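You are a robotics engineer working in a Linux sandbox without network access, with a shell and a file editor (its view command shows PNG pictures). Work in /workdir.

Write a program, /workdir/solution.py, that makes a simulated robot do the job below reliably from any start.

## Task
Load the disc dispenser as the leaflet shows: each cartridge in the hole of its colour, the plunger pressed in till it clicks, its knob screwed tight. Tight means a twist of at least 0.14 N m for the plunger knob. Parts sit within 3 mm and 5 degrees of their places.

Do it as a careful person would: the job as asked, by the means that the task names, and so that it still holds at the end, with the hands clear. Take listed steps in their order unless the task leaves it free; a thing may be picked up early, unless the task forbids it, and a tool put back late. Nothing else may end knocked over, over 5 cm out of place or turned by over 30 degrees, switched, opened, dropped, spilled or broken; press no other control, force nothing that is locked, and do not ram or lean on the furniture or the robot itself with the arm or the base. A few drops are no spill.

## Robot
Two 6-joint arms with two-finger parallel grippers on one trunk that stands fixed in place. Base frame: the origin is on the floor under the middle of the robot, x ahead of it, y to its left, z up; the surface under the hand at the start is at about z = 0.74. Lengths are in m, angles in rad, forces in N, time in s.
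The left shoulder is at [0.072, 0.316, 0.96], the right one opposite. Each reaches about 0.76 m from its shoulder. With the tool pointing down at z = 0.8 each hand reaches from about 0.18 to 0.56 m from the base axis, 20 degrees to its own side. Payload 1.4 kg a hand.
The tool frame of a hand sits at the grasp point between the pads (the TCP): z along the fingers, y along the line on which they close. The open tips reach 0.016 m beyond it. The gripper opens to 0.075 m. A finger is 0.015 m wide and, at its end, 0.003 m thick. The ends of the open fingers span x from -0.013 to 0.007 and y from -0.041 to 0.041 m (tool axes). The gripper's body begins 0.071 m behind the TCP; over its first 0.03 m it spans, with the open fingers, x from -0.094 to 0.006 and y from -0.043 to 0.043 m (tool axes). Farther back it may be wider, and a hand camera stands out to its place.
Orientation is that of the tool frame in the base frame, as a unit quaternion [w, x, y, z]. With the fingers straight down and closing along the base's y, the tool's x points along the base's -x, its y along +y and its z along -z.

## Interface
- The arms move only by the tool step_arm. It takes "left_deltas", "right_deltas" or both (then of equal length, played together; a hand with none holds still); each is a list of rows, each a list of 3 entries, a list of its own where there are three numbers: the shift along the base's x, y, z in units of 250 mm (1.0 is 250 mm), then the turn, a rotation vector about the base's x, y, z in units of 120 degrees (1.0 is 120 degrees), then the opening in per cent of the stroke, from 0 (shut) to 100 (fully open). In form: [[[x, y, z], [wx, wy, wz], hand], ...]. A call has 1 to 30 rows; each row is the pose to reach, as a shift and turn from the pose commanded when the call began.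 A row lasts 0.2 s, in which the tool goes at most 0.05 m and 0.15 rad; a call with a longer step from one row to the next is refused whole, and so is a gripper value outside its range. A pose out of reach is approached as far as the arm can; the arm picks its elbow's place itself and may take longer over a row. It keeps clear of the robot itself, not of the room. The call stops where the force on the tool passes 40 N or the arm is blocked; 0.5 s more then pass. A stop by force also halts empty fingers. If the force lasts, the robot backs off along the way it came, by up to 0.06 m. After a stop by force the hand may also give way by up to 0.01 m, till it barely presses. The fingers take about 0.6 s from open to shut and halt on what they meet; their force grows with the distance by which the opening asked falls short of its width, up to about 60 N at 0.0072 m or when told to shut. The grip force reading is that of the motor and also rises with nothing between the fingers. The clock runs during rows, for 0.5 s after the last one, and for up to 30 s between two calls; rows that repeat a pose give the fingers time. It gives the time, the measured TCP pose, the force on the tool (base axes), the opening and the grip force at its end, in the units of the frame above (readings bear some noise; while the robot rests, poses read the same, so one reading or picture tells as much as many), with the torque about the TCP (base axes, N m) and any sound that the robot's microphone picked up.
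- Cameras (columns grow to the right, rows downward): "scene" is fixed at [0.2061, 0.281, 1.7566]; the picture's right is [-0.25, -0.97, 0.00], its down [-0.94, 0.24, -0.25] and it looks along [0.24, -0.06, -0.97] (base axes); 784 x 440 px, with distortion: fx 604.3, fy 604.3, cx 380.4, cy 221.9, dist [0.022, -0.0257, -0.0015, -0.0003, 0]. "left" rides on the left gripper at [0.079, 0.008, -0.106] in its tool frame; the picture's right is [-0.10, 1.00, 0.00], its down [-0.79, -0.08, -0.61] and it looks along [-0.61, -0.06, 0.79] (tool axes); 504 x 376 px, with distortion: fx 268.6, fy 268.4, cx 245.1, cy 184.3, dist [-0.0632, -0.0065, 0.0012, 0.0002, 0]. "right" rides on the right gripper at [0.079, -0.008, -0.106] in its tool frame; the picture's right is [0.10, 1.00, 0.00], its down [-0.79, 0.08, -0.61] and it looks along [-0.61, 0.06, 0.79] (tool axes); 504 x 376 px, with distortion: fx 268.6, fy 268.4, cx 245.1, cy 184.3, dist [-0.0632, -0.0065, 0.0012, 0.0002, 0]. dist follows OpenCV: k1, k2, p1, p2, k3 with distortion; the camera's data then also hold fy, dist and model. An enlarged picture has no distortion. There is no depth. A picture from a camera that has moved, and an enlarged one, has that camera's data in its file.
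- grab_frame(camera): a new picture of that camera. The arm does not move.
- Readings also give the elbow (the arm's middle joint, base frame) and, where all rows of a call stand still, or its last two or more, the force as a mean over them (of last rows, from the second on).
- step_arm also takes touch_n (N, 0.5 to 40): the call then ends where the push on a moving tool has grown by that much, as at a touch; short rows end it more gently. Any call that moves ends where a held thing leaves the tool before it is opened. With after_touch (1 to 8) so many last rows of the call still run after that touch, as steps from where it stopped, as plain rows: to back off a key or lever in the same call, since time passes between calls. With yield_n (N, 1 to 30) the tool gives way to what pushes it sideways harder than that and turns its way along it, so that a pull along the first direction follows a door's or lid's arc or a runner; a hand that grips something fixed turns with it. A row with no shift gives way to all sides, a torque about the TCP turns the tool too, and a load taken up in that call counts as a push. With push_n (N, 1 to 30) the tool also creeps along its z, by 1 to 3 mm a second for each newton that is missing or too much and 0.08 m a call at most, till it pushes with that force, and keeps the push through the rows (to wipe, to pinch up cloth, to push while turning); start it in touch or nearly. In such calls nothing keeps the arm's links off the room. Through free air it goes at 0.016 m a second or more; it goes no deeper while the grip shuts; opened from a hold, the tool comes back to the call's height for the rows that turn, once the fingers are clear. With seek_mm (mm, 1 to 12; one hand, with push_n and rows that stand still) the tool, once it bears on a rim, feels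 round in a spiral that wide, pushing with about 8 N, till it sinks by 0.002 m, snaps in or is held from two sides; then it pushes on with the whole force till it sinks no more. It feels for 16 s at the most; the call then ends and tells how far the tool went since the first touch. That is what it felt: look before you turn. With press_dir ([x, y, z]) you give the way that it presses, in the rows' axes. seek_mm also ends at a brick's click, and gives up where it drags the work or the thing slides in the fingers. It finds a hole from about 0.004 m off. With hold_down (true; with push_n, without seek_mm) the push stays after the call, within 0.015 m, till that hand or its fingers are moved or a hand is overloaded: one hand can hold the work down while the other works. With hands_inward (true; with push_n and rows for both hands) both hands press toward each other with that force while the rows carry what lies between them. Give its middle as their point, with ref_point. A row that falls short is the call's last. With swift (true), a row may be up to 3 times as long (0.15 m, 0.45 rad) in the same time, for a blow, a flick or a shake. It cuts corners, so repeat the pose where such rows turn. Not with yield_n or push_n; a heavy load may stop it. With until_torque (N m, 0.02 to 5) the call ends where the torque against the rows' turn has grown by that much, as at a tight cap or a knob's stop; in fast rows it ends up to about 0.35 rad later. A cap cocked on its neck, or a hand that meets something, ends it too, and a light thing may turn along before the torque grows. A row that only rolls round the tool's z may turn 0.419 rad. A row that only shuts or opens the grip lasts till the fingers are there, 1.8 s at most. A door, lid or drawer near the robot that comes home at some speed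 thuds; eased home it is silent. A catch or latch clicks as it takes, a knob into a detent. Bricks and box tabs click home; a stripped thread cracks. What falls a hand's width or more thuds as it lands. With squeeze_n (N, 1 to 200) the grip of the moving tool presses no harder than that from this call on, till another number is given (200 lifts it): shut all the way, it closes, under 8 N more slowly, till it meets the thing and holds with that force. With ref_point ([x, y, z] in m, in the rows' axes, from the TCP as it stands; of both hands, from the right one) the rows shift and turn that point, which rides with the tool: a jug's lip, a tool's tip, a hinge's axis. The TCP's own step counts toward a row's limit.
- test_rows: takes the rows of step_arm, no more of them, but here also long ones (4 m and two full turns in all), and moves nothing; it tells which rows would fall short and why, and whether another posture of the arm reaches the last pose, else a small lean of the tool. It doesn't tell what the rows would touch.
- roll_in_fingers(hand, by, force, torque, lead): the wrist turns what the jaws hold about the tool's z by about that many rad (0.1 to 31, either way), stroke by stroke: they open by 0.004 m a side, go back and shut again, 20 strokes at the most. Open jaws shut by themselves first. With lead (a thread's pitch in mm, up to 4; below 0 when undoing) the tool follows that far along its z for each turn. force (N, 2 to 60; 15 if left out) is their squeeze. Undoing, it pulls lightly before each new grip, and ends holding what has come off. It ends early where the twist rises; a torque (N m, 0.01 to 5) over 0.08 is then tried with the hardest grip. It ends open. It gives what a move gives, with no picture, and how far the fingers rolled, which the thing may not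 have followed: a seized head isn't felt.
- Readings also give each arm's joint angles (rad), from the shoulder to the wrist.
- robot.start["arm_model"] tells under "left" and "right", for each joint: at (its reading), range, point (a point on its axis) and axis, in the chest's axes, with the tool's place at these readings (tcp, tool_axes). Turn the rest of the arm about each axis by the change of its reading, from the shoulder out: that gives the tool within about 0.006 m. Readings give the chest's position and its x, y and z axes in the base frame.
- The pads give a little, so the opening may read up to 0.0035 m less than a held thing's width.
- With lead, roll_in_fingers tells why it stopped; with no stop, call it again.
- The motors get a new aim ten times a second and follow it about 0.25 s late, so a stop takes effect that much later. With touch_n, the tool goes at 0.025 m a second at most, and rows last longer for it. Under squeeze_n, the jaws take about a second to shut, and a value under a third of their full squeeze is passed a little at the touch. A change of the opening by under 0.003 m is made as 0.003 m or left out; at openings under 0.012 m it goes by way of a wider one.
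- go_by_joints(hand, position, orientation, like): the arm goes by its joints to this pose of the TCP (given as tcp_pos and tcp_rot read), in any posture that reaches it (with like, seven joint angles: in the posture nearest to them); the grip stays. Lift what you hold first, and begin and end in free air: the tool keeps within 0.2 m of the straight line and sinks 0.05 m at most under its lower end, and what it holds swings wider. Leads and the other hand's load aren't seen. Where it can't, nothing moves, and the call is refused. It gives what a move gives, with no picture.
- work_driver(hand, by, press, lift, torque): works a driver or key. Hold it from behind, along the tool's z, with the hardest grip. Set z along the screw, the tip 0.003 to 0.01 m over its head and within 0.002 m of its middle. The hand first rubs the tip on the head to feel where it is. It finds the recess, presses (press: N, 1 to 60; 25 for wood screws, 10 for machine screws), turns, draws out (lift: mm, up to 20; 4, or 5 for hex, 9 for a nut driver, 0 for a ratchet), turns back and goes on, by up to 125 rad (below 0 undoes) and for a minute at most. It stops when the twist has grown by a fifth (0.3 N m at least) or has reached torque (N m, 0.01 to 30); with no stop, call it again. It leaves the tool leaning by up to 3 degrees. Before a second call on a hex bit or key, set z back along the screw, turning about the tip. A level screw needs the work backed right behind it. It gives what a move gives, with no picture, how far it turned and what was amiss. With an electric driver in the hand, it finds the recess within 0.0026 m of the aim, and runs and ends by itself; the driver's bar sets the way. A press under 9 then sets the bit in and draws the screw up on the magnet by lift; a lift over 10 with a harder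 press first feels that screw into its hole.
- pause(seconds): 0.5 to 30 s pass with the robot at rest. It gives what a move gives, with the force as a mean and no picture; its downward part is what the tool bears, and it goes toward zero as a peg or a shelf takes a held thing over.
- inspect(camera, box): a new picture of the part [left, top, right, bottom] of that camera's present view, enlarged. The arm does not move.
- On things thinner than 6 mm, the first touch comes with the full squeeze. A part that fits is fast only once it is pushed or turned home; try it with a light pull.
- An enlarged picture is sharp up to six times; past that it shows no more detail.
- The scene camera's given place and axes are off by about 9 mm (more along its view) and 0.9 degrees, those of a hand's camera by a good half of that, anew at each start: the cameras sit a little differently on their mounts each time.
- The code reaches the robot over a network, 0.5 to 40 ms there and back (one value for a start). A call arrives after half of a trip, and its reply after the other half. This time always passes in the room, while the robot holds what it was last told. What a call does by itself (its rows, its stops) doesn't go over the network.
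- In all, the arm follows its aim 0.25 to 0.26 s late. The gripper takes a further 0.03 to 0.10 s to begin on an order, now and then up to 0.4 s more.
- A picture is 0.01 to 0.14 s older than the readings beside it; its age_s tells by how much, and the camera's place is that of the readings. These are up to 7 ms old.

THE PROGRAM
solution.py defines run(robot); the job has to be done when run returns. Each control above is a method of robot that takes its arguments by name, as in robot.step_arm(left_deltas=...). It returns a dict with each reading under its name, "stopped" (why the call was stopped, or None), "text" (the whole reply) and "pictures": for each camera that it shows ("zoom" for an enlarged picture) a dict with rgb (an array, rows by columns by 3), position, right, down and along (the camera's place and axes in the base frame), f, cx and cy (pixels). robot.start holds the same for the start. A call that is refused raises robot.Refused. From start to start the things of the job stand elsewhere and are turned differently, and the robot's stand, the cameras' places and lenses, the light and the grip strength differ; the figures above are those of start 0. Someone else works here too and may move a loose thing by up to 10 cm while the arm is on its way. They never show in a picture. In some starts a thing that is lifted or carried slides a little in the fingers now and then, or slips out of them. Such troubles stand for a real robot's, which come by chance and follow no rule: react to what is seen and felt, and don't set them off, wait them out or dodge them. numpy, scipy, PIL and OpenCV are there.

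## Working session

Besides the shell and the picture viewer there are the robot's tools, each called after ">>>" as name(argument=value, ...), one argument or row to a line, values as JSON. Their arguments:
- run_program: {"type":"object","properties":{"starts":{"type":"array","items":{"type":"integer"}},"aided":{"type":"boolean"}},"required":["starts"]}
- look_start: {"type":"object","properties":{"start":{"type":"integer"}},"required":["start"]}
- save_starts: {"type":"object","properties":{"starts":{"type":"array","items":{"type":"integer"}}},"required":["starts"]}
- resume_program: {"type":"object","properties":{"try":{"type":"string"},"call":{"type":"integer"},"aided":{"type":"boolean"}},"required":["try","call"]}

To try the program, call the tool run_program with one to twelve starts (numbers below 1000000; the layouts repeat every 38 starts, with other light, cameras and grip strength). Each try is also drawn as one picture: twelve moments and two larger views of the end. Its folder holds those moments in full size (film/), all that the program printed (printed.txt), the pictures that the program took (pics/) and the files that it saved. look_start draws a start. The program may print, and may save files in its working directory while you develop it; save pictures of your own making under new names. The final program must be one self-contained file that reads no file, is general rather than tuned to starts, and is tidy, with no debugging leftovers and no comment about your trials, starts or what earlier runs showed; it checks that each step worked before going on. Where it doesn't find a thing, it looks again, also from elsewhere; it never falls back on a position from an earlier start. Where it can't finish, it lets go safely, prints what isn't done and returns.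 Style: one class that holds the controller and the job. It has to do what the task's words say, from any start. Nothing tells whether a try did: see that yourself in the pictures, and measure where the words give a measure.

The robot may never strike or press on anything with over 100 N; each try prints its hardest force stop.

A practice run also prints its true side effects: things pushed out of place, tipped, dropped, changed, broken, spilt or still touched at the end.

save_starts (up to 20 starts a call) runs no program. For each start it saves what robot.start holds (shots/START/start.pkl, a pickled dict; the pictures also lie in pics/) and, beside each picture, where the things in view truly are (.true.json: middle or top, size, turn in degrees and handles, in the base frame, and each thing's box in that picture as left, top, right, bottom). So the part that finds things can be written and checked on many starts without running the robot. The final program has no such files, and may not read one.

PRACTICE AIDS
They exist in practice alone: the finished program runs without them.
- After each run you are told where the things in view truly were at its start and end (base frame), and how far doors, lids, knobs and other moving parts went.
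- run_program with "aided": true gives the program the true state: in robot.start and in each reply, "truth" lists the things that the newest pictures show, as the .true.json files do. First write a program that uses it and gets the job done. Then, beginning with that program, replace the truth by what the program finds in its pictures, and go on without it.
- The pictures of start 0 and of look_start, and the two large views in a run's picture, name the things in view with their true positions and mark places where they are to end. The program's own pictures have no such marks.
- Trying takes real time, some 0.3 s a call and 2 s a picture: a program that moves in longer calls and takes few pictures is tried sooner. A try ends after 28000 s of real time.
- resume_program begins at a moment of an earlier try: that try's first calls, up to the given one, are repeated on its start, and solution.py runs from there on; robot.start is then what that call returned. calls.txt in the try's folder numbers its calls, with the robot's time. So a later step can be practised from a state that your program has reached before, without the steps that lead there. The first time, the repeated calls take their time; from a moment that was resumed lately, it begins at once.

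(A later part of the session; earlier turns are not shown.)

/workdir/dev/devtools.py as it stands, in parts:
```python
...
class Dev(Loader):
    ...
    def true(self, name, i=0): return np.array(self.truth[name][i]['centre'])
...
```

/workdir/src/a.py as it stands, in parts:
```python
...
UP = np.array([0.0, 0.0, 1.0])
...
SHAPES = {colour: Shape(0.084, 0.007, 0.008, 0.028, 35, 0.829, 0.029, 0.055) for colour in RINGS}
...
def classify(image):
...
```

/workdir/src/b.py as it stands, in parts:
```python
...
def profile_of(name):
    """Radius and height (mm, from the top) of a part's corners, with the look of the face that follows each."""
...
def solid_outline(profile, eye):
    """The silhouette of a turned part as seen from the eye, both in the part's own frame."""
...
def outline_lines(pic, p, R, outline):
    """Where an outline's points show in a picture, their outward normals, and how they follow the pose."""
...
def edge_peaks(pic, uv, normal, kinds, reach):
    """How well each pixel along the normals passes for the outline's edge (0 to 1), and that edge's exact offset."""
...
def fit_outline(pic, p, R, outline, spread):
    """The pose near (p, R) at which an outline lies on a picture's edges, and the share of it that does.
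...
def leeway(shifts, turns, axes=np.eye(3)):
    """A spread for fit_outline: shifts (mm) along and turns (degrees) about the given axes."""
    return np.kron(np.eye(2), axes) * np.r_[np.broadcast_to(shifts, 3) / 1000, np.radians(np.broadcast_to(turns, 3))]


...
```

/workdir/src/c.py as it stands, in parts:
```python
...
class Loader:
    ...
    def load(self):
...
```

```bash
cd /workdir; for s in 1 2 4 12 18 33; do echo == $s; grep -v REPLY runs/020_start$s/say.txt | sed -n '/knob plan/,/strokes/p' | grep "dived\|plan\|gripped\|placed" | cut -c1-150; done; for s in 1 2 4 12 18 33; do echo == $s; grep -v REPLY runs/020_start$s/say.txt | sed -n '/plunger plan/,/knob plan/p' | grep "dived\|plan\|gripped\|placed\|sunk\|pressed" | cut -c1-150; done
```

```text
== 1
 539 knob plan 2.0 right 40
 557 knob plan 1.3 right 40
 570   gripped [-1.3 -0.3  0.7] 0.0384
 587   dived [-0.3 -0.2  3.6] top [-10.6  -0.1  -4. ] lean [1.3 0.6] #377
 590   placed 5.7
== 2
 453 knob plan 1.0 right 25
 470   gripped [ 0.8 -0.5  1.7] 0.0386
 492   dived [0.1 0.2 5.1] top [-6.   1.2 -5.8] lean [ 0.2 -1. ] #387
 496   placed 5.1
== 4
 502 knob plan 0.5 right 25
 516   gripped [-2.2 -0.4  0.9] 0.0382
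 533   dived [-0.   0.   5.3] top [-4.8  2.3 -9. ] lean [-0.5 -0.3] #420
 536   placed 5.6
== 12
 374 knob plan 5.7 left 45
 400   gripped [ 1.3 -3.7  4.1] 0.039
 417   dived [-0.4  0.9  0.4] top [-16.1  -0.6  -4.8] lean [ 0.9 -0.4] #285
 419   dived [-1.4  1.6  0.5] top [-16.2  -0.6  -4.7] lean [ 0.9 -0.3] #288
 421   dived [-3.   3.   6.2] top [-16.1  -0.7  -4.8] lean [ 0.8 -0.1] #291
 433   dived [ 0.2 -0.5  0.4] top [-16.1  -0.6  -4.8] lean [ 0.5 -0.3] #307
 435   dived [ 0.2 -0.4  0.4] top [-16.1  -0.6  -4.8] lean [ 0.3 -0.3] #310
 436   dived [-0.  -0.3  0.4] top [-16.1  -0.6  -4.8] lean [ 0.3 -0.3] #313
 446   dived [-0.3 -0.1  0.4] top [-16.2  -0.6  -4.8] lean [ 0.6 -0.2] #325
 448   dived [-0.4  0.   0.4] top [-16.2  -0.6  -4.8] lean [ 0.4 -0.2] #328
 450   dived [-0.6  0.1  0.4] top [-16.2  -0.6  -4.8] lean [ 0.4 -0.3] #331
 457   dived [-0.3 -0.2  0.5] top [-16.1  -0.6  -4.9] lean [ 0.5 -0.3] #340
 459   dived [-0.5  0.   0.5] top [-16.1  -0.6  -4.9] lean [ 0.4 -0.3] #343
 461   dived [-0.7  0.1  0.5] top [-16.1  -0.6  -4.9] lean [ 0.5 -0.2] #346
 477   dived [-0.1 -0.3  0.5] top [-16.   -0.5  -5. ] lean [ 0.5 -0.2] #364
 478   dived [-0.4 -0.1  0.5] top [-16.1  -0.5  -5. ] lean [ 0.2 -0.1] #367
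 480   dived [-0.7  0.1  0.5] top [-16.1  -0.5  -5. ] lean [ 0.1 -0. ] #370
 488   dived [-0.4  0.   0.5] top [-16.   -0.5  -5. ] lean [ 0.2 -0.3] #379
 490   dived [-0.6  0.1  0.5] top [-16.   -0.5  -5. ] lean [ 0.2 -0.3] #382
 492   dived [-0.8  0.2  0.5] top [-16.   -0.5  -5.1] lean [ 0.1 -0.2] #385
 499   dived [ 0.2 -0.4  0.5] top [-15.9  -0.5  -5.3] lean [ 0.2 -0.2] #394
 501   dived [-0.1 -0.2  0.5] top [-15.9  -0.5  -5.3] lean [ 0.2 -0.2] #397
 503   dived [ 2.3 -2.1 -1.6] top [-13.4  -0.3 -10.6] lean [-3.2  1.9] #400
 514   dived [-1.   1.4  5.7] top [-13.6  -0.3  -9.7] lean [-1.2  1.1] #415
 518   placed 5.5
== 18
 452 knob plan 1000.6 left 30
 465 knob plan 10.0 right 50
 481   gripped [-0.2 -0.6 -0.1] 0.0389
 503   dived [-1.7 -1.3 -1. ] top [-13.2   0.6   1.5] lean [-0.7 -0.6] #432
 505   dived [-2.3 -1.7 -1. ] top [-13.2   0.6   1.5] lean [-0.8 -0.9] #435
 507   dived [-2.5 -1.8 -1. ] top [-13.1   0.6   1.4] lean [-0.9 -0.9] #438
 516   dived [-0.9 -1.1 -0.9] top [-13.1   0.4   1.4] lean [-0.1 -0.1] #450
 518   dived [-1.8 -1.7 -0.9] top [-13.1   0.4   1.4] lean [-0.3 -0.2] #453
 520   dived [-2.3 -2.2 -0.9] top [-12.9   0.5   1.2] lean [-0.4 -0.4] #456
 534   dived [-1.9 -1.7 -1. ] top [-13.1   0.5   1.3] lean [ 0.3 -0. ] #477
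 536   dived [-2.7 -2.4 -0.9] top [-13.2   0.6   1.4] lean [ 0.1 -0. ] #480
 548   dived [-1.2 -1.5  5.7] top [-13.    0.5   1.3] lean [ 0.1 -0.2] #495
 552   placed 6.0
== 33
 371 knob plan 0.6 right 30
 387   gripped [-1.2  0.3  0.1] 0.0391
 407   dived [-0.1 -0.1  5.4] top [-6.5  0.3 -7.4] lean [-0.6 -0.2] #274
 410   placed 5.6
== 1
 421 plunger plan 0.9 right 45
 430 plunger plan 0.9 right 45
 440   gripped [ 2.2  0.1 -0.4] 0.0206
 457   dived [ 1.1 -0.1  2.5] top [-17.8   0.3 -10.5] lean [0.6 0.4] #288
 459   dived [ 1.1 -0.1  2.5] top [-17.9   0.3 -10.3] lean [0.7 0.4] #290
 461   dived [1.4 0.  2.4] top [-18.1   0.3 -10.2] lean [0.9 0.4] #292
 470   dived [ 0.1 -0.5  2.5] top [-18.    0.2 -10.3] lean [0.6 0.2] #300
 472   dived [ 0.5 -0.3  2.5] top [-18.2   0.2 -10.1] lean [0.9 0.3] #302
 474   dived [1.3 0.2 2.3] top [-18.6   0.1  -9.9] lean [1.5 0.6] #304
 483   dived [0.9 0.4 2.3] top [-18.1   0.2 -10.3] lean [0.3 0.1] #312
 485   dived [0.6 0.3 2.3] top [-18.4   0.2 -10.1] lean [0.5 0.2] #314
 487   dived [0.8 0.5 2.3] top [-18.6   0.2 -10. ] lean [0.7 0.4] #316
 495   dived [0.8 0.9 2.4] top [-18.1   0.  -10.3] lean [0.3 0.2] #322
 496   dived [0.4 0.7 2.4] top [-18.1   0.  -10.2] lean [0.4 0.2] #324
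 498   dived [0.5 0.7 2.3] top [-18.1  -0.  -10.3] lean [0.4 0.2] #326
 515   dived [-2.  -1.5  4.2] top [-17.9   0.1 -10.6] lean [0.1 0.2] #337
 517   dived [-2.3 -1.2  7.9] top [-18.1   0.1 -10.5] lean [0.3 0.5] #339
 519   sunk 27.2 top [-18.3   0.2 -10.4] lean [-0.3  0.2] #341
 521   sunk 9.0 top [-18.3   0.2 -10.3] lean [-0.1 -0.1] #343
 531   pressed 21 snap
 539   placed -1.5
 539 knob plan 2.0 right 40
== 2
 398 plunger plan 0.6 right 30
 415   gripped [-0.6  1.7  0.2] 0.0204
 434   dived [-0.6 -0.7  6. ] top [-11.6   0.9 -16.7] lean [0.8 0. ] #348
 436   sunk 22.9 top [-11.8   1.  -16.6] lean [ 0.4 -0.1] #351
 439   sunk 9.0 top [-11.9   0.9 -16.3] lean [-0.1 -0.4] #354
 446   pressed 21 snap
 453   placed -1.5
 453 knob plan 1.0 right 25
== 4
 312 plunger plan 1.0 right 40
 332   gripped [-0.4  0.2 -1.1] 0.0201
 363   dived [0.9 1.1 2.2] top [-14.3   2.6 -13. ] lean [0.7 0.4] #262
 364   dived [0.7 0.9 2.2] top [-14.2   2.6 -13. ] lean [0.7 0.4] #264
 366   dived [0.9 1.  2.2] top [-14.3   2.6 -13. ] lean [0.8 0.5] #267
 378   dived [-0.5  0.6  2.2] top [-14.1   2.4 -13.3] lean [0.1 0.2] #281
 379   dived [-0.5  0.5  2.2] top [-14.    2.4 -13.3] lean [0.2 0.2] #283
 381   dived [-0.5  0.5  2.2] top [-14.1   2.4 -13.3] lean [0.2 0.3] #286
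 389   dived [0.  0.6 2.3] top [-14.3   2.5 -13.1] lean [0.5 0.5] #293
 391   dived [-0.1  0.4  2.3] top [-14.2   2.6 -13.1] lean [0.5 0.5] #295
 392   dived [0.2 0.6 2.3] top [-14.3   2.5 -13. ] lean [0.8 0.6] #298
 405   dived [0.9 0.6 2.1] top [-14.6   2.4 -12.8] lean [0.7 0.5] #311
 407   dived [1.2 0.8 2.1] top [-14.7   2.4 -12.9] lean [0.9 0.6] #314
 409   dived [0.6 0.4 2.2] top [-14.5   2.4 -12.9] lean [0.7 0.5] #316
 424   dived [0.1 0.7 2.2] top [-14.4   2.5 -13.1] lean [0.2 0.1] #327
 425   dived [-0.1  0.7  2.2] top [-14.3   2.5 -13.1] lean [0.2 0.1] #329
 427   dived [0.  0.7 2.1] top [-14.3   2.4 -13.1] lean [0.3 0.2] #332
 435   dived [0.6 0.7 2. ] top [-13.2   2.4 -14.2] lean [-0.9 -0.8] #339
 437   dived [0.7 0.8 2. ] top [-13.3   2.4 -14. ] lean [-0.7 -0.6] #342
 438   dived [0.8 0.8 2. ] top [-13.5   2.4 -13.9] lean [-0.4 -0.4] #345
 446   dived [-0.6 -0.3  2.3] top [-14.1   2.4 -13.4] lean [0.3 0.1] #352
 448   dived [-0.2 -0.1  2.2] top [-14.3   2.4 -13.3] lean [0.6 0.3] #355
 450   dived [-0.2 -0.1  2.3] top [-14.4   2.3 -13.1] lean [0.8 0.4] #357
 459   dived [-0.7  0.2  2.2] top [-14.3   2.4 -13.2] lean [-0.3 -0.1] #367
 461   dived [-0.2  0.5  2.1] top [-14.4   2.3 -13.2] lean [-0.   0.1] #369
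 463   dived [-0.4  0.3  2.1] top [-14.4   2.3 -13.2] lean [-0.1  0.2] #371
 479   dived [ 0.5 -0.3  2.1] top [-15.    2.3 -12.7] lean [0.2 0.1] #385
 481   dived [-0.3 -0.8  2.2] top [-14.9   2.3 -12.7] lean [0.2 0.2] #388
 483   dived [-2.2 -1.9  6.3] top [-14.9   2.3 -12.8] lean [0.2 0.3] #391
 485   sunk 28.6 top [-14.8   2.4 -12.8] lean [-0.7 -0.3] #393
 487   sunk 10.3 top [-14.7   2.5 -12.7] lean [-0.8 -0.2] #395
 495   pressed 21 snap
 502   placed -1.5
 502 knob plan 0.5 right 25
== 12
 300 plunger plan 0.9 right 35
 318   gripped [0.2 0.5 0.9] 0.0206
 336   dived [0.8 0.9 1.9] top [-13.8  -2.3 -15.9] lean [0.6 0.9] #226
 338   dived [0.8 1.  1.9] top [-13.8  -2.2 -15.9] lean [0.7 0.9] #229
 339   dived [0.8 0.9 1.9] top [-13.9  -2.2 -15.8] lean [0.8 1. ] #232
 353   dived [ 0.1 -0.4  3.3] top [-13.7  -2.2 -16. ] lean [0.8 0.7] #250
 355   dived [-0.3 -0.5  7.1] top [-13.8  -2.2 -15.9] lean [1. 1.] #253
 357   sunk 25.3 top [-13.9  -2.2 -15.9] lean [0.2 0.4] #256
 360   sunk 10.5 top [-15.8  -2.2 -14.6] lean [1.8 1.2] #259
 368   pressed 21 snap
 374   placed -1.5
 374 knob plan 5.7 left 45
== 18
 362 plunger plan 1.5 left 50
 378   gripped [ 3.8 -1.1  4.5] 0.0188
 398   dived [-0.  -0.5  1.5] top [-16.7  -1.5 -29.3] lean [0.6 0.2] #361
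 400   dived [ 0.3 -0.6  1.5] top [-16.7  -1.4 -29.3] lean [0.8 0.1] #364
 402   dived [ 0.6 -0.7  1.6] top [-16.8  -1.4 -29.2] lean [1.1 0. ] #367
 415   dived [-1.   0.6  2.8] top [-16.7  -1.3 -29.3] lean [-0.   0.5] #383
 417   dived [-2.1  1.1  3.9] top [-16.6  -1.3 -29.5] lean [-0.2  0.7] #386
 419   dived [-2.4  1.3  6.6] top [-16.3  -1.2 -29.9] lean [-0.3  0.8] #389
 421   sunk 27.4 top [-16.2  -1.2 -30. ] lean [-0.6  0.7] #392
 423   sunk 9.4 top [-15.8  -1.1 -30.3] lean [-0.4  0.4] #395
 445   pressed 33 
 452   placed -0.1
 452 knob plan 1000.6 left 30
== 33
 315 plunger plan 0.5 right 25
 334   gripped [-0.1  0.2  0.9] 0.0206
 352   dived [-0.2 -0.7  4.6] top [-10.6  -0.2 -17.6] lean [0.7 0.7] #242
 354   sunk 21.4 top [-10.8  -0.2 -17.5] lean [0.2 0.2] #245
 356   sunk 7.6 top [-11.1  -0.2 -17.2] lean [-0.1 -0.5] #248
 364   pressed 21 snap
 371   placed -1.6
 371 knob plan 0.6 right 30
```

```bash
cd /workdir; cat dev/t5.py | head -30; ls shots | head -3; python3 - <<'E'
import json,glob
f=glob.glob('shots/0/pics/*scene*.true.json')[0]
for t in json.load(open(f)) if isinstance(json.load(open(f)),list) else json.load(open(f)).items(): print(t)
E
```

```text
import sys; sys.path.insert(0,'dev')
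from show import load
exec(open('src/a.py').read());exec(open('src/b.py').read());exec(open('src/c.py').read())
np.set_printoptions(precision=4, suppress=True, linewidth=170)
def picof(e):
    im=cv2.imdecode(e['jpg'],1).astype(np.float32); return dict(e,image=im,label=classify(im))
L=load('runs/016_start4')
p=np.array([0.4652,-0.0624,0.8706]);R=turn(np.radians([-8.7,-8.9,0]))@about(2,np.radians(166))
for i in (9,10):
    pic=picof(L[i])
    for k in range(3): p,R,q=fit_outline(pic,p,R,body_outline,leeway([3,3,5],[2,2,2]))
    print(p,np.degrees(R[:2,2]),q,pic['f'],pic['centre'])
0
1
10
('time_s', 0.0)
('things', [{'name': 'dispenser body', 'centre': [0.419, 0.122, 0.782], 'size': [0.12, 0.12, 0.085], 'yaw': 61.0, 'tilt': 0, 'foot_top_z': [0.74, 0.825], 'box': [409, 187, 480, 263]}, {'name': 'disc cartridge', 'centre': [0.522, 0.318, 0.787], 'size': [0.014, 0.014, 0.084], 'yaw': -100.0, 'tilt': 0, 'foot_top_z': [0.745, 0.829], 'box': [310, 184, 321, 200]}, {'name': 'disc cartridge', 'centre': [0.486, 0.371, 0.787], 'size': [0.014, 0.014, 0.084], 'yaw': -100.0, 'tilt': 0, 'foot_top_z': [0.745, 0.829], 'box': [283, 212, 296, 228]}, {'name': 'disc cartridge', 'centre': [0.514, 0.274, 0.787], 'size': [0.014, 0.014, 0.084], 'yaw': -100.0, 'tilt': 0, 'foot_top_z': [0.745, 0.829], 'box': [337, 181, 347, 199]}, {'name': 'disc cartridge', 'centre': [0.47, 0.282, 0.787], 'size': [0.014, 0.014, 0.084], 'yaw': -100.0, 'tilt': 0, 'foot_top_z': [0.745, 0.829], 'box': [339, 208, 349, 224]}, {'name': 'disc cartridge', 'centre': [0.53, 0.363, 0.787], 'size': [0.014, 0.014, 0.084], 'yaw': -100.0, 'tilt': 0, 'foot_top_z': [0.745, 0.829], 'box': [283, 185, 295, 202]}, {'name': 'disc cartridge', 'centre': [0.478, 0.327, 0.787], 'size': [0.014, 0.014, 0.084], 'yaw': -100.0, 'tilt': 0, 'foot_top_z':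 [0.745, 0.829], 'box': [312, 210, 322, 226]}, {'name': 'dispenser plunger', 'centre': [0.506, -0.041, 0.803], 'size': [0.022, 0.022, 0.116], 'yaw': -74.0, 'tilt': 0, 'foot_top_z': [0.745, 0.861], 'box': [517, 131, 537, 158]}, {'name': 'plunger knob', 'centre': [0.602, -0.109, 0.755], 'size': [0.04, 0.04, 0.031], 'yaw': -24.0, 'tilt': 0, 'foot_top_z': [0.74, 0.771], 'box': [527, 88, 552, 113]}, {'name': 'plunger block', 'centre': [0.506, -0.041, 0.76], 'size': [0.055, 0.055, 0.04], 'yaw': -74.0, 'tilt': 0, 'foot_top_z': [0.74, 0.78], 'box': [496, 133, 544, 181]}, {'name': 'cartridge block', 'centre': [0.5, 0.322, 0.757], 'size': [0.13, 0.085, 0.035], 'yaw': -100.0, 'tilt': 0, 'foot_top_z': [0.74, 0.775], 'box': [279, 183, 359, 241]}])
```

```bash
cd /workdir; cat > dev/t9.py <<'E'
import sys,glob; sys.path.insert(0,'dev')
from show import load
exec(open('src/a.py').read());exec(open('src/b.py').read());exec(open('src/c.py').read())
np.set_printoptions(precision=1, suppress=True, linewidth=170)
def picof(e):
    im=cv2.imdecode(e['jpg'],1).astype(np.float32); return dict(e,image=im,label=classify(im))
name=sys.argv[1]
for run in sorted(glob.glob('runs/020_start*')):
    L=load(run); n=0
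    for i,e in enumerate(L):
        if e['name']==name and e['held'] is None and i and L[i-1]['name']=='body' and L[i-1]['q']>.5:
            bp,bR=L[i-1]['pose']; p=bp+bR[:,2]*SHAPES[name].seat
            if np.linalg.norm((e['pose'][0]-p)[:2])>0.01: continue
            n+=1
            if n>3: continue
            pic=picof(e); out=lambda eye: solid_outline(profile_of(name),eye)
            q,R,sh=fit_outline(pic,e['pose'][0],bR,out,leeway([5,5,5],[.3,.3,0]))
            s=(p-e['p']); d=np.linalg.norm(s); s/=d; h=s*[1,1,0]; h/=np.linalg.norm(h)
            print(run,i,'range %.0f'%(d*1000),'elev %.0f'%np.degrees(np.arcsin(-s[2])),'fwd,side,up',np.array([h,np.cross(UP,h),UP])@(q-p)*1000,'share %.2f'%sh,'bodytilt',np.degrees(bR[:2,2]),'z %.4f'%bp[2])
E
python3 dev/t9.py plunger; python3 dev/t9.py knob
```

```text
runs/020_start1 345 range 142 elev 12 fwd,side,up [ 1.2 -0.  -1.6] share 0.49 bodytilt [-0.2  0. ] z 0.8262
runs/020_start12 261 range 137 elev 22 fwd,side,up [ 0.8 -0.2 -1.7] share 0.42 bodytilt [-0. -0.] z 0.8262
runs/020_start18 397 range 124 elev 8 fwd,side,up [ 4.2 -0.5 -2.8] share 0.43 bodytilt [-0.2  0.2] z 0.8272
runs/020_start2 356 range 144 elev 27 fwd,side,up [ 1.  -0.1 -1.9] share 0.44 bodytilt [ 0.  -0.1] z 0.8253
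runs/020_start29 413 range 118 elev 16 fwd,side,up [ 0.8  0.  -1.6] share 0.51 bodytilt [-0.1 -0.2] z 0.8270
runs/020_start33 250 range 136 elev 33 fwd,side,up [ 1.1 -0.1 -2.1] share 0.46 bodytilt [-0.1 -0.1] z 0.8262
runs/020_start4 397 range 135 elev 18 fwd,side,up [ 1.2 -0.1 -1.8] share 0.52 bodytilt [-0.1 -0.2] z 0.8277
runs/020_start1 379 range 148 elev 23 fwd,side,up [-0.7 -0.3  5.9] share 0.74 bodytilt [-0.2  0. ] z 0.8260
runs/020_start1 384 range 148 elev 19 fwd,side,up [-0.7  0.1  5.7] share 0.71 bodytilt [-0.   0.1] z 0.8260
runs/020_start1 391 range 136 elev 7 fwd,side,up [ 2.2 -0.1  4.5] share 0.57 bodytilt [-0.3 -0.1] z 0.8267
runs/020_start12 417 range 140 elev 19 fwd,side,up [-0.9 -0.1  5.7] share 0.74 bodytilt [-0.1  0.1] z 0.8268
runs/020_start12 422 range 143 elev 20 fwd,side,up [-0.6  0.1  5.7] share 0.79 bodytilt [-0.2 -0. ] z 0.8263
runs/020_start12 428 range 134 elev 13 fwd,side,up [-0.4 -0.   5.3] share 0.67 bodytilt [-0.3 -0. ] z 0.8259
runs/020_start18 497 range 142 elev 15 fwd,side,up [ 0.1 -0.3  6. ] share 0.69 bodytilt [-0.1 -0. ] z 0.8263
runs/020_start18 502 range 150 elev 21 fwd,side,up [-0.5 -0.4  6.9] share 0.70 bodytilt [-0. -0.] z 0.8267
runs/020_start18 509 range 138 elev 7 fwd,side,up [ 7.1 -0.1  4.1] share 0.34 bodytilt [ 0.1 -0. ] z 0.8257
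runs/020_start2 389 range 162 elev 39 fwd,side,up [-0.1  0.1  5.3] share 0.66 bodytilt [-0.  -0.1] z 0.8252
runs/020_start2 395 range 147 elev 35 fwd,side,up [-0.8 -0.1  6.2] share 0.80 bodytilt [0.1 0. ] z 0.8254
runs/020_start2 401 range 137 elev 24 fwd,side,up [-0.5 -0.1  5.3] share 0.69 bodytilt [ 0.1 -0.1] z 0.8260
runs/020_start29 504 range 150 elev 26 fwd,side,up [-0.6 -0.1  5.8] share 0.81 bodytilt [-0.1 -0.1] z 0.8264
runs/020_start29 509 range 141 elev 17 fwd,side,up [-0.  -0.   5.4] share 0.65 bodytilt [-0.2 -0.3] z 0.8265
runs/020_start29 514 range 137 elev 4 fwd,side,up [ 0.1 -0.   5.1] share 0.45 bodytilt [-0.2 -0.2] z 0.8261
runs/020_start33 276 range 147 elev 36 fwd,side,up [-0.5 -0.   5.8] share 0.80 bodytilt [-0.2 -0.2] z 0.8267
runs/020_start33 281 range 144 elev 40 fwd,side,up [-0.4 -0.   5.7] share 0.79 bodytilt [ 0.  -0.1] z 0.8260
runs/020_start33 286 range 135 elev 35 fwd,side,up [-0.5  0.   5.8] share 0.72 bodytilt [ 0.1 -0.1] z 0.8249
runs/020_start4 422 range 150 elev 40 fwd,side,up [-0.5  0.1  5.9] share 0.84 bodytilt [-0.1 -0.1] z 0.8262
runs/020_start4 427 range 149 elev 34 fwd,side,up [-0.5 -0.2  5.9] share 0.93 bodytilt [-0.1 -0.3] z 0.8263
runs/020_start4 433 range 133 elev 25 fwd,side,up [-0.4  0.1  5.4] share 0.72 bodytilt [-0.  -0.3] z 0.8259
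```

```bash
cd /workdir; cat > dev/t10.py <<'E'
import sys,glob; sys.path.insert(0,'dev')
from show import load
exec(open('src/a.py').read());exec(open('src/b.py').read());exec(open('src/c.py').read())
def picof(e):
    im=cv2.imdecode(e['jpg'],1).astype(np.float32); return dict(e,image=im,label=classify(im))
ims=[]
for run,i,mode in eval(sys.argv[1]):
    L=load(run); e=L[i]; name=e['name']; pic=picof(e)
    if mode=='true':
        bp,bR=L[i-1]['pose']; p=bp+bR[:,2]*SHAPES[name].seat; R=bR
    else: p,R=e['pose']
    uv=outline_lines(pic,p,R,lambda eye: solid_outline(profile_of(name),eye))[0]
    im=(255*(pic['image'][...,::-1]/255.)**.7).astype(np.uint8); k=2
    im=cv2.resize(im,None,fx=k,fy=k,interpolation=cv2.INTER_CUBIC)
    for u,v in (uv+.5)*k: cv2.circle(im,(int(u),int(v)),1,(255,0,255),-1)
    lo=np.maximum(((uv.min(0)-30)*k).astype(int),0); hi=((uv.max(0)+30)*k).astype(int)
    im=im[lo[1]:hi[1],lo[0]:hi[0]][::-1,::-1]
    ims.append(im)
H=max(i.shape[0] for i in ims)
cv2.imwrite('v/a.png',np.hstack([np.pad(i,((0,H-i.shape[0]),(0,4),(0,0))) for i in ims]))
E
python3 dev/t10.py "[('runs/020_start1',345,'true'),('runs/020_start33',250,'true'),('runs/020_start18',397,'true'),('runs/020_start4',393,'fit'),('runs/020_start4',264,'fit')]"
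```

```text
(no output)
```

View /workdir/v/a.png

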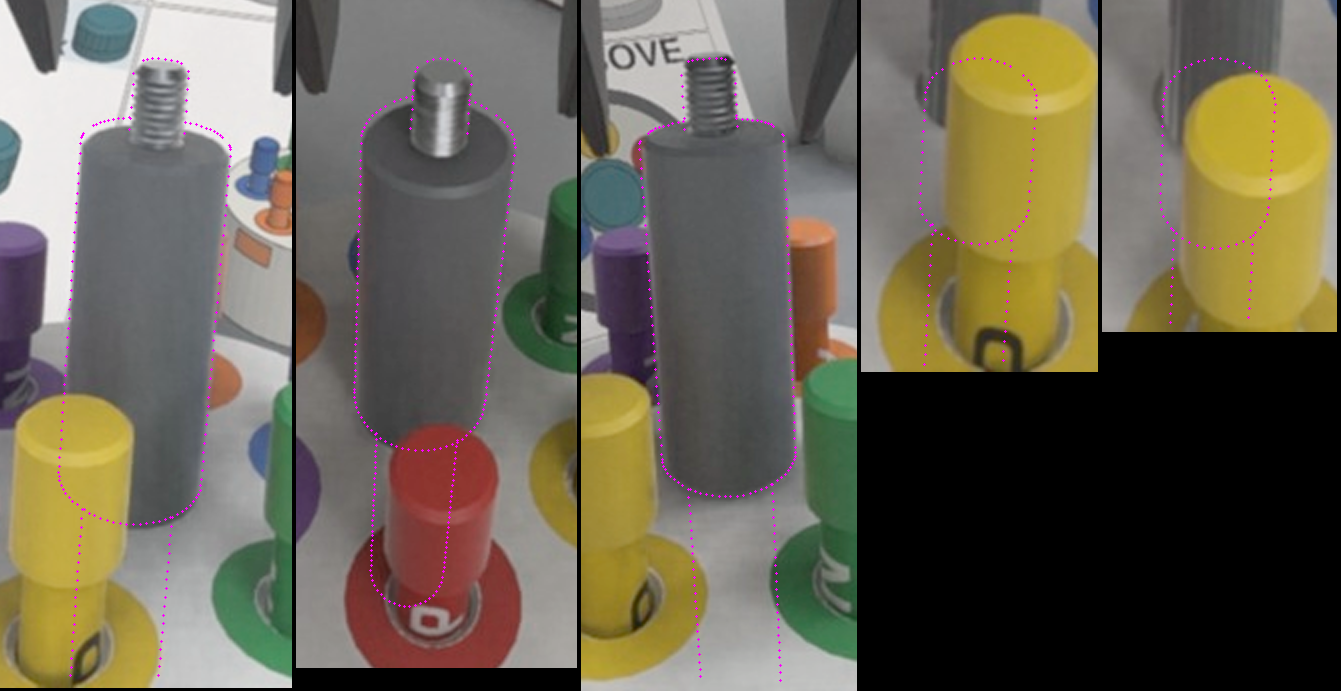

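```bash
cd /workdir; cat > dev/t11.py <<'E'
import sys,glob; sys.path.insert(0,'dev')
from show import load
exec(open('src/a.py').read());exec(open('src/b.py').read());exec(open('src/c.py').read())
np.set_printoptions(precision=2, suppress=True, linewidth=200)
def picof(e):
    im=cv2.imdecode(e['jpg'],1).astype(np.float32); return dict(e,image=im,label=classify(im))
def sections(pic,p,R,name):
    parts=solid_outline(profile_of(name),R.T@(pic['p']-p)); out={}
    for part,kind in parts:
        if len(part)<3: continue
        uv,n,J,k=outline_lines(pic,p,R,lambda eye:[(part,kind)])
        if len(uv)<3: continue
        s,off=edge_peaks(pic,uv,n,k,12); j=s.argmax(1); o=off[np.arange(len(uv)),j]; good=s.max(1)>.5
        if good.sum()<3: continue
        rng=np.linalg.norm(p+R@part[:,:3].mean(0)-pic['p'])
        key='%s r%.0f z%.0f'%(kind,np.hypot(part[0,0],part[0,1])*1000,part[:,2].mean()*1000) if np.ptp(part[:,2])<1e-6 else '%s side'%kind
        out.setdefault(key,[]).append(np.median(o[good])*rng/pic['f']*1000)
    return '; '.join('%s %s'%(k,np.array(v)) for k,v in out.items())
name=sys.argv[1]
for run in sorted(glob.glob('runs/020_start*')):
    L=load(run); n=m=0
    for i,e in enumerate(L):
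        if e['name']==name and e['held'] is None and i and L[i-1]['name']=='body' and L[i-1]['q']>.5:
            bp,bR=L[i-1]['pose']; p=bp+bR[:,2]*SHAPES[name].seat
            if np.linalg.norm((e['pose'][0]-p)[:2])>0.04 or e['q']<.5 and name!='plunger': continue
            if name!='plunger': continue
            n+=1
            if n>1: continue
            print(run,i,'placed',sections(picof(e),p,bR,name))
        if e['name']==name and e['held'] is not None and e['pose'][0][2]>.97 and m<2:
            m+=1; print(run,i,'held %.2f'%e['q'],sections(picof(e),*e['pose'],name))
E
python3 dev/t11.py plunger
```

```text
runs/020_start1 278 held 0.81 metal r3 z0 [1.64]; metal side [-0.47 -0.51]; grey r10 z-11 [0.02]; grey side [0.12 0.02]; grey r11 z-65 [0.19]; grey r10 z-66 [1.22]; dark side [-0.04 -0.03]; dark r7 z-115 [-0.2]; dark r6 z-116 [0.11]
runs/020_start1 279 held 0.82 metal r3 z0 [1.8]; metal side [-0.58 -0.35]; grey r10 z-11 [0.19]; grey side [0.06 0.04]; grey r11 z-65 [0.05]; grey r10 z-66 [0.54]; dark side [-0.12 -0.02]; dark r7 z-115 [-0.25]; dark r6 z-116 [0.23]
runs/020_start1 345 placed metal r3 z0 [-1.31]; metal side [-0.39 -0.3 ]; grey r10 z-11 [-1.2]; grey r11 z-12 [-0.95]; grey side [-0.13 -0.41]; grey r11 z-65 [0.39]; grey r10 z-66 [0.86]; dark side [-1.47]
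runs/020_start12 211 held 0.74 metal r3 z0 [0.71]; metal side [-0.46 -0.46]; grey r10 z-11 [0.01]; grey r11 z-12 [-0.23]; grey side [ 0.   -0.08]; grey r11 z-65 [0.14]; grey r10 z-66 [1.62]; dark side [-0.05 -0.06]; dark r7 z-115 [-0.1]
runs/020_start12 212 held 0.66 metal r3 z0 [0.65]; metal side [-0.39 -0.68]; grey r10 z-11 [-0.03]; grey r11 z-12 [-0.26]; grey side [-0.01  2.62]; grey r11 z-65 [0.06]; grey r10 z-66 [1.32]; dark side [-0.1  -0.08]; dark r7 z-115 [-0.09]
runs/020_start12 261 placed metal r3 z0 [-2.26]; metal side [-0.85 -0.06]; grey r10 z-11 [-1.14]; grey r11 z-12 [-0.98]; grey side [-0.5  -0.25]; grey r11 z-65 [0.7]; dark side [-2.26  0.31]
runs/020_start18 346 held 0.50 metal r3 z0 [2.69]; metal r4 z-1 [-0.14]; metal side [-1.34  0.91]; grey r10 z-11 [0.15]; grey r11 z-12 [0.36]; grey side [-0.21  0.19]; grey r11 z-65 [-0.29]; grey r10 z-66 [0.14]; dark side [ 0.07 -0.99]
runs/020_start18 347 held 0.78 metal r3 z0 [1.12]; metal side [-0.82  0.11]; grey r10 z-11 [0.04]; grey r11 z-12 [-0.23]; grey side [-0.11  0.07]; grey r11 z-65 [0.08]; grey r10 z-66 [0.28]; dark side [-0.03 -0.16]; dark r7 z-115 [-0.12]; dark r6 z-116 [0.16]
runs/020_start18 397 placed metal r3 z0 [0.45]; metal side [-0.69 -0.09]; grey r10 z-11 [0.03]; grey r11 z-12 [-0.49]; grey side [-0.47  0.  ]; grey r11 z-65 [-0.01]; grey r10 z-66 [0.67]; dark side [-1.78]
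runs/020_start2 332 held 0.80 metal r3 z0 [0.25]; metal side [-0.2  -0.68]; grey r10 z-11 [0.12]; grey r11 z-12 [0.02]; grey side [ 0.05 -0.21]; grey r11 z-65 [0.33]; grey r10 z-66 [1.99]; dark side [-0.17 -0.17]; dark r7 z-115 [-0.09]
runs/020_start2 333 held 0.81 metal r3 z0 [0.23]; metal side [-0.32 -0.4 ]; grey r10 z-11 [0.22]; grey r11 z-12 [0.03]; grey side [-0.03 -0.07]; grey r11 z-65 [0.15]; dark side [-0.09 -0.31]; dark r7 z-115 [-0.14]
runs/020_start2 356 placed metal r3 z0 [-2.68]; metal r4 z-1 [-2.67]; metal side [-3.61 -2.21]; grey r10 z-11 [0.51]; grey r11 z-12 [-0.84]; grey side [-0.31 -0.15]; grey r11 z-65 [0.7]; dark side [-0.68]
runs/020_start29 266 held 0.63 metal r3 z0 [1.14]; metal side [-0.38 -0.67]; grey r10 z-11 [0.05]; grey side [-0.01 -0.04]; grey r11 z-65 [0.27]; grey r10 z-66 [1.57]; dark side [-0.08 -0.06]
runs/020_start29 267 held 0.62 metal r3 z0 [1.13]; metal side [ 1.01 -0.67]; grey r10 z-11 [0.01]; grey side [-0.05 -0.04]; grey r11 z-65 [0.28]; grey r10 z-66 [1.54]; dark side [-0.06 -0.03]
runs/020_start29 413 placed metal r3 z0 [-0.9]; metal side [1.17 0.02]; grey r10 z-11 [-1.11]; grey r11 z-12 [-0.96]; grey side [-0.47 -0.14]; grey r11 z-65 [0.77]; grey r10 z-66 [1.03]
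runs/020_start33 228 held 0.67 metal r3 z0 [-0.85]; metal side [0.01 0.14]; grey r10 z-11 [0.03]; grey r11 z-12 [0.12]; grey side [0.02 0.12]; grey r11 z-65 [0.03]; dark side [-0.24 -0.3 ]; dark r7 z-115 [-2.89]
runs/020_start33 229 held 0.80 metal r3 z0 [-0.31]; metal side [-0.12 -0.14]; grey r10 z-11 [0.12]; grey r11 z-12 [0.07]; grey side [-0.08 -0.1 ]; grey r11 z-65 [0.13]; dark side [-0.11 -0.15]; dark r7 z-115 [-0.09]
runs/020_start33 250 placed metal r3 z0 [-0.26]; metal r4 z-1 [-2.99]; metal side [-0.07 -2.26]; grey r10 z-11 [-0.99]; grey r11 z-12 [-0.89]; grey side [-0.6  -0.15]; grey r11 z-65 [-0.57]; dark side [2.27]
runs/020_start4 242 held 0.72 metal r3 z0 [1.16]; metal side [-0.33 -0.84]; grey r10 z-11 [0.19]; grey r11 z-12 [-0.04]; grey side [ 0.05 -0.05]; grey r11 z-65 [0.08]; grey r10 z-66 [1.5]; dark side [-0.32 -0.01]; dark r7 z-115 [-0.08]
runs/020_start4 243 held 0.73 metal r3 z0 [1.14]; metal side [-0.52 -0.61]; grey r10 z-11 [0.24]; grey r11 z-12 [-0.09]; grey side [-0.01 -0.07]; grey r11 z-65 [0.13]; grey r10 z-66 [2.25]; dark side [-0.08 -0.1 ]; dark r7 z-115 [-0.1]
runs/020_start4 397 placed metal r3 z0 [-1.96]; metal side [-0.37 -0.04]; grey r10 z-11 [-1.11]; grey r11 z-12 [-1.01]; grey side [-0.27 -0.11]; grey r11 z-65 [0.48]
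```

```bash
cd /workdir; for s in 1 2 29; do echo == $s; grep -v REPLY runs/020_start$s/say.txt | grep -B22 -A7 "sticks" | cut -c1-150; done; echo; grep -v REPLY runs/020_start18/say.txt | sed -n '/red plan/,/orange plan/p' | cut -c1-150
```

```text
== 1
 199   over top [-8.2 -0.3  0.8] lean [-0.3 -0.1] #122
 203     trim 0 [-1.9 -0.7 -9.8] [-0.1 -2.1  0.6] top [-8.4 -0.3  1.2] lean [-0.4  0.1] #126
 205     trim 1 [-1.5 -0.5 -9.8] [ 0.4 -1.8  0.7] top [-8.5 -0.3  1.2] lean [-0.2  0.2] #128
 207     trim 2 [ -2.3   1.7 -10.8] [-0.5  0.4 -0.4] top [-8.5 -0.3  1.3] lean [-0.4  0.6] #130
 208   dived [ 0.9 -0.7  2.3] top [-8.8 -0.3  1.5] lean [ 1.5 -0.9] #132
 210   dived [ 1.  -0.7  2.5] top [-9.1 -0.3  1.8] lean [ 1.9 -1.1] #134
 212   dived [ 0.8 -0.5  2.9] top [-9.2 -0.3  2. ] lean [ 2.  -1.2] #136
 218     trim 0 [ 2.5 -1.9 -7.4] [ 4.4 -3.2  3.1] top [-9.1 -0.3  1.9] lean [ 0.3 -0.8] #140
 220     trim 1 [ -3.6   2.8 -10.6] [-2.   1.7 -1.6] top [-9.1 -0.4  2. ] lean [-1.4  0.6] #142
 222     trim 2 [ -3.    2.4 -10.2] [-1.4  1.3 -1.1] top [-8.8 -0.4  1.7] lean [-1.6  0.6] #144
 223     trim 3 [ -3.    2.4 -10.2] [-1.4  1.3 -1.1] top [-8.6 -0.4  1.5] lean [-1.8  0.7] #146
 225     trim 4 [-0.9  0.9 -8.9] [ 0.7 -0.3  0.4] top [-8.6 -0.3  1.4] lean [-1.3  0.4] #148
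 227   dived [ 1.4 -0.7  1.3] top [-8.7 -0.3  1.4] lean [ 0.2 -0.4] #150
 229   dived [ 1.  -0.3  1.4] top [-8.6 -0.3  1.4] lean [-0.2 -0.1] #152
 230   dived [ 1.7 -0.9  1.3] top [-8.9 -0.3  1.5] lean [ 0.5 -0.7] #154
 237     trim 0 [-0.4  0.7 -8.5] [ 1.2 -0.5  0.7] top [-8.8 -0.3  1.5] lean [-0.4  0.1] #158
 238     trim 1 [-0.9  1.  -8.9] [ 0.7 -0.1  0.4] top [-8.8 -0.3  1.5] lean [-0.6  0.2] #160
 240   dived [0.2 0.2 6.4] top [-9.  -0.4  1.7] lean [ 1.  -0.9] #162
 243   sunk 29.1 top [-9.1 -0.4  1.9] lean [-0.1 -0.1] #164
 246   sunk 8.0 top [-9.2 -0.4  1.4] lean [-0.8  0.5] #166
 248   sunk 6.1 top [-9.  -0.4  1.1] lean [-0.8  0.5] #168
 250   sunk 5.0 top [-8.9 -0.2  1. ] lean [-1.   0.5] #170
 250   MISHAP the red part sticks in its hole call 259
 258   over top [-8.  -0.2 -0.1] lean [-0.1 -0.2] #173
 262     trim 0 [ 1.1 -1.1 -8.3] [ 3.  -2.4  2.2] top [-7.9 -0.2 -0.3] lean [-0.2 -0.1] #177
 264     trim 1 [ -2.6   1.6 -10.8] [-0.8  0.3 -0.5] top [-7.9 -0.2 -0.3] lean [-1.1  0.6] #179
 265   dived [ 0.1 -0.2  9.2] top [-8.1 -0.2 -0. ] lean [ 0.7 -0.8] #181
 268   sunk 23.8 top [-8.1 -0.1  0.1] lean [-0.1 -0.2] #183
 270   sunk 2.2 top [-8.3 -0.2  0.1] lean [-0.5  0.3] #185
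 274   placed -0.4
== 2
 320     trim 1 [ 1.7  0.2 -5.7] [ 3.1 -0.6  0.8] top [-6.9 -1.6  1. ] lean [ 0.5 -0.1] #245
 321     trim 2 [-0.8  0.3 -6.7] [ 0.7 -0.7  0.4] top [-7.2 -1.6  0.9] lean [ 0.3 -0.5] #247
 323   dived [ 0.6 -0.3  3. ] top [-7.3 -1.5  1.4] lean [ 1.2 -1. ] #250
 325   dived [0.4 0.  3.2] top [-7.4 -1.6  1.7] lean [ 1.2 -1. ] #253
 326   dived [0.3 0.  3.2] top [-7.5 -1.6  1.9] lean [ 1.3 -1. ] #256
 333     trim 0 [-0.3  0.7 -8. ] [ 1.5 -0.4  0.5] top [-7.4 -1.5  1.8] lean [-0.2  0.4] #260
 334     trim 1 [-1.9  1.6 -8.8] [-0.1  0.5 -0.2] top [-7.4 -1.5  1.8] lean [-0.6  0.6] #262
 336   dived [ 0.4 -0.   3.2] top [-7.5 -1.6  2. ] lean [ 0.9 -0.4] #264
 338   dived [ 0.4 -0.   3.3] top [-7.7 -1.6  2.2] lean [ 1.  -0.6] #266
 339   dived [0.3 0.  3.3] top [-7.8 -1.6  2.4] lean [ 1.  -0.7] #269
 346     trim 0 [ 1.1 -0.5 -7.6] [ 3.  -1.6  1.2] top [-7.8 -1.5  2.3] lean [-0.2  0. ] #273
 347     trim 1 [-2.3  1.7 -8.9] [-0.5  0.6 -0.3] top [-7.9 -1.6  2.5] lean [-0.7  0.3] #275
 349   dived [0.2 0.1 3.4] top [-8.  -1.5  2.6] lean [ 0.8 -0.7] #277
 350   dived [0.  0.1 3.5] top [-8.2 -1.5  2.9] lean [ 0.9 -1. ] #280
 352   dived [-0.   0.1  3.6] top [-8.4 -1.5  3.1] lean [ 1.1 -1.1] #283
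 359     trim 0 [-2.   0.8 -7.2] [-0.5 -0.1 -0.1] top [-8.2 -1.5  3.5] lean [-0.7  0.4] #287
 360   dived [ 0.6 -1.   4.7] top [-10.1  -1.7   6. ] lean [ 1.8 -2.4] #290
 363   sunk 49.5 top [-9.9 -1.6  3.8] lean [ 1.5 -2.3] #293
 365   sunk 30.8 top [-9.5 -1.6  4.6] lean [-0.5  0.6] #295
 368   sunk 8.7 top [-10.9  -1.6   3.3] lean [-1.1  0.9] #298
 370   sunk 5.6 top [-10.9  -1.6   3.3] lean [-1.4  1.1] #301
 372   sunk 5.3 top [-10.9  -1.6   3.3] lean [-1.5  1.2] #305
 372   MISHAP the blue part sticks in its hole call 391
 382   over top [-6.9 -1.1 -1.7] lean [-0.4  0.1] #309
 386     trim 0 [ 0.7 -1.  -6.2] [ 2.4 -1.8  1.2] top [-6.9 -0.9 -1.5] lean [0.2 0. ] #313
 387     trim 1 [-1.8  0.2 -7.2] [-0.2 -0.6  0.3] top [-6.9 -0.9 -1.6] lean [-0.3  0.4] #315
 389   dived [0.4 0.2 7.6] top [-7.  -0.9 -1.4] lean [ 1.  -0.1] #317
 392   sunk 25.7 top [-7.2 -1.  -1.1] lean [-0.2  0.7] #319
 394   sunk -0.4 top [-7.2 -1.  -1.1] lean [-0.4  0.7] #323
 398   placed -0.2
== 29
 270   gripped [0.2 0.5 0.9] 0.0129
 275   lifted top [-8.8 -0.4 -1.5] lean [ 2.4 -0.4] #163
 282   over top [-8.7 -0.5 -1.7] lean [-0.3 -0. ] #165
 286     trim 0 [ 0.9 -0.  -5.7] [ 2.2 -0.9  1.5] top [-8.8 -0.5 -1.5] lean [-0.1  0.1] #169
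 288     trim 1 [-0.5  0.9 -6.6] [0.7 0.  0.4] top [-8.7 -0.5 -1.6] lean [-0.6  0.3] #171
 290   dived [0.3 0.1 6.6] top [-8.8 -0.5 -1.6] lean [ 0.3 -0.2] #173
 292   sunk 29.3 top [-8.8 -0.5 -1.5] lean [ 0.  -0.1] #175
 295   sunk -0.3 top [-9.  -0.5 -1.4] lean [-0.3  0.1] #177
 298   placed -0.2
 298 blue plan 2.4 left 45
 312   gripped [-0.2 -2.2 -0. ] 0.0127
 317   lifted top [-8.4 -0.3 -0.6] lean [2.2 0.3] #186
 323   over top [-8.4 -0.3 -0.6] lean [-0.3 -0.1] #188
 327     trim 0 [ 0.   0.6 -8.8] [ 1.8 -0.5  0.8] top [-8.4 -0.3 -0.6] lean [ 0.1 -0.1] #192
 329     trim 1 [-1.   0.5 -9.3] [ 0.9 -0.6  0.5] top [-8.5 -0.4 -0.5] lean [-0.2 -0.3] #194
 330     trim 2 [ -5.1   3.5 -11.6] [-3.5  2.4 -2.3] top [-8.5 -0.4 -0.4] lean [-1.1  0.5] #196
 332     trim 3 [-2.   1.3 -9.7] [-0.2  0.2 -0.2] top [-8.4 -0.4 -0.5] lean [-0.4 -0. ] #198
 334   dived [0.1 0.3 9.1] top [-8.9 -0.5  0.2] lean [ 1. -1.] #200
 336   sunk 23.2 top [-9.  -0.5  0.3] lean [-0.1 -0.3] #203
 339   sunk 7.1 top [-9.1 -0.5 -0.1] lean [-0.7  1. ] #206
 341   sunk 5.1 top [-9.  -0.5 -0.3] lean [-0.8  0.9] #209
 343   sunk 4.2 top [-9.  -0.5 -0.2] lean [-0.6  0.7] #212
 343   MISHAP the blue part sticks in its hole call 321
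 351   over top [-7.8 -0.4 -1.7] lean [-0.4  0.1] #215
 356     trim 0 [-0.5 -0.8 -7.9] [ 1.2 -1.9  1.2] top [-7.8 -0.3 -1.7] lean [-0.2  0. ] #219
 357     trim 1 [-1.5  2.3 -9.3] [ 0.1  1.3 -0.5] top [-7.8 -0.4 -1.7] lean [-0.6  0.8] #221
 359     trim 2 [ 0.   0.5 -8.2] [ 1.7 -0.6  0.8] top [-7.8 -0.4 -1.7] lean [-0.2  0.2] #223
 361     trim 3 [-0.9  0.5 -8.5] [ 0.8 -0.5  0.5] top [-7.8 -0.4 -1.7] lean [-0.4  0.2] #225
 362   dived [0.1 0.2 9.5] top [-8.  -0.4 -1.4] lean [ 0.9 -0.4] #227
 365   sunk 24.6 top [-8.1 -0.4 -1.3] lean [ 0.1 -0.1] #230

 155 red plan 0.2 left 30
 172   gripped [-1.1  0.2 -0.9] 0.0129
 176   lifted top [-4.6 -0.7 -2.5] lean [ 1.5 -0.6] #181
 182   over top [-4.6 -0.6 -2.4] lean [-0.1  0.1] #184
 186     trim 0 [-2.4 -0.9 -9.2] [-0.1 -1.7  0.1] top [-4.5 -0.6 -2.6] lean [-0.5  0.1] #188
 188     trim 1 [-1.8  0.7 -9.2] [ 0.4 -0.   0.1] top [-4.4 -0.6 -2.7] lean [-0.5  0.5] #190
 189   dived [ 0.4 -0.   2.2] top [-4.3 -0.6 -2.8] lean [0.6 0.1] #193
 191   dived [ 0.7 -0.1  2.3] top [-4.4 -0.6 -2.8] lean [0.8 0.1] #196
 193   dived [ 0.5 -0.1  2.4] top [-4.5 -0.6 -2.7] lean [0.8 0.1] #199
 199     trim 0 [ 0.4 -2.2 -9. ] [ 2.8 -3.   1.1] top [-4.2 -0.6 -2.9] lean [-0.2 -0.1] #203
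 200     trim 1 [ -4.6   1.  -10.6] [-2.4  0.2 -0.7] top [-4.2 -0.5 -2.9] lean [-1.3  0.7] #205
 202     trim 2 [-0.7  0.7 -9.5] [ 1.6 -0.1  0.5] top [-4.3 -0.5 -2.8] lean [-0.4  0.6] #207
 204     trim 3 [-1.2  0.9 -9.7] [1.2 0.1 0.3] top [-4.3 -0.5 -2.8] lean [-0.4  0.6] #209
 206     trim 4 [ -2.2   1.2 -10.1] [ 0.1  0.4 -0. ] top [-4.4 -0.6 -2.7] lean [-0.6  0.6] #211
 207   dived [-0.   0.4  2.9] top [-4.3 -0.6 -2.8] lean [0.6 0.2] #214
 209   dived [-0.1  0.4  5.3] top [-4.2 -0.6 -2.9] lean [0.7 0.2] #217
 212   sunk 27.0 top [-4.3 -0.6 -2.8] lean [-0.1  0.1] #220
 214   sunk 0.3 top [-4.2 -0.6 -2.9] lean [-0.6  0.1] #223
 218   placed -0.6
 218 purple plan 1.0 left 35
 232   gripped [-0.2 -2.   0. ] 0.0129
 236   lifted top [-6.3 -0.4 -3. ] lean [-0.5  0.4] #233
 242   over top [-6.1 -0.4 -3.1] lean [-0.6  0.4] #235
 246     trim 0 [ 0.  -0.3 -7.5] [ 1.9 -1.   0.8] top [-6.1 -0.4 -3.2] lean [-0.1  0.1] #239
 248     trim 1 [-5.4  1.7 -9.2] [-3.7  1.  -1.4] top [-6.  -0.4 -3.3] lean [-1.2  0.5] #241
 249     trim 2 [-1.1  0.2 -7.6] [ 0.7 -0.5  0.3] top [-5.9 -0.4 -3.4] lean [-0.4  0.2] #243
 251   dived [ 0.2 -0.2  2. ] top [-5.9 -0.4 -3.2] lean [ 0.4 -0.1] #246
 253   dived [-0.1  0.   2.8] top [-6.1 -0.4 -3.1] lean [ 0.5 -0.1] #249
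 255   dived [-0.4  0.1  3.7] top [-6.1 -0.5 -3.1] lean [ 0.2 -0.1] #252
 261     trim 0 [ 2.1 -0.9 -2.2] [ 2.8 -1.2  1. ] top [-6.1 -0.5 -3.2] lean [ 0.6 -0.2] #258
 263     trim 1 [ 0.5 -0.4 -5.1] [ 1.9 -0.9  0.7] top [-6.2 -0.5 -3.1] lean [ 0.2 -0.1] #260
 264     trim 2 [ 0.4 -0.3 -5.2] [ 1.7 -0.9  0.7] top [-6.2 -0.5 -3.1] lean [ 0.1 -0. ] #262
 266     trim 3 [ 0.1 -0.2 -5.3] [ 1.4 -0.7  0.6] top [-6.2 -0.5 -3. ] lean [ 0.1 -0. ] #264
 268     trim 4 [-1.3  0.3 -5.9] [ 0.1 -0.3  0.1] top [-6.2 -0.5 -3.1] lean [-0.2  0.1] #266
 269   dived [-0.2  0.1  7.1] top [-6.1 -0.5 -3.1] lean [ 0.7 -0.2] #269
 272   sunk 23.3 top [-6.  -0.5 -3.2] lean [-0.2  0.2] #272
 274   sunk -0.5 top [-6.5 -0.4 -2.7] lean [-1.6  0.7] #276
 278   placed -0.3
 278 orange plan 0.4 left 35
```

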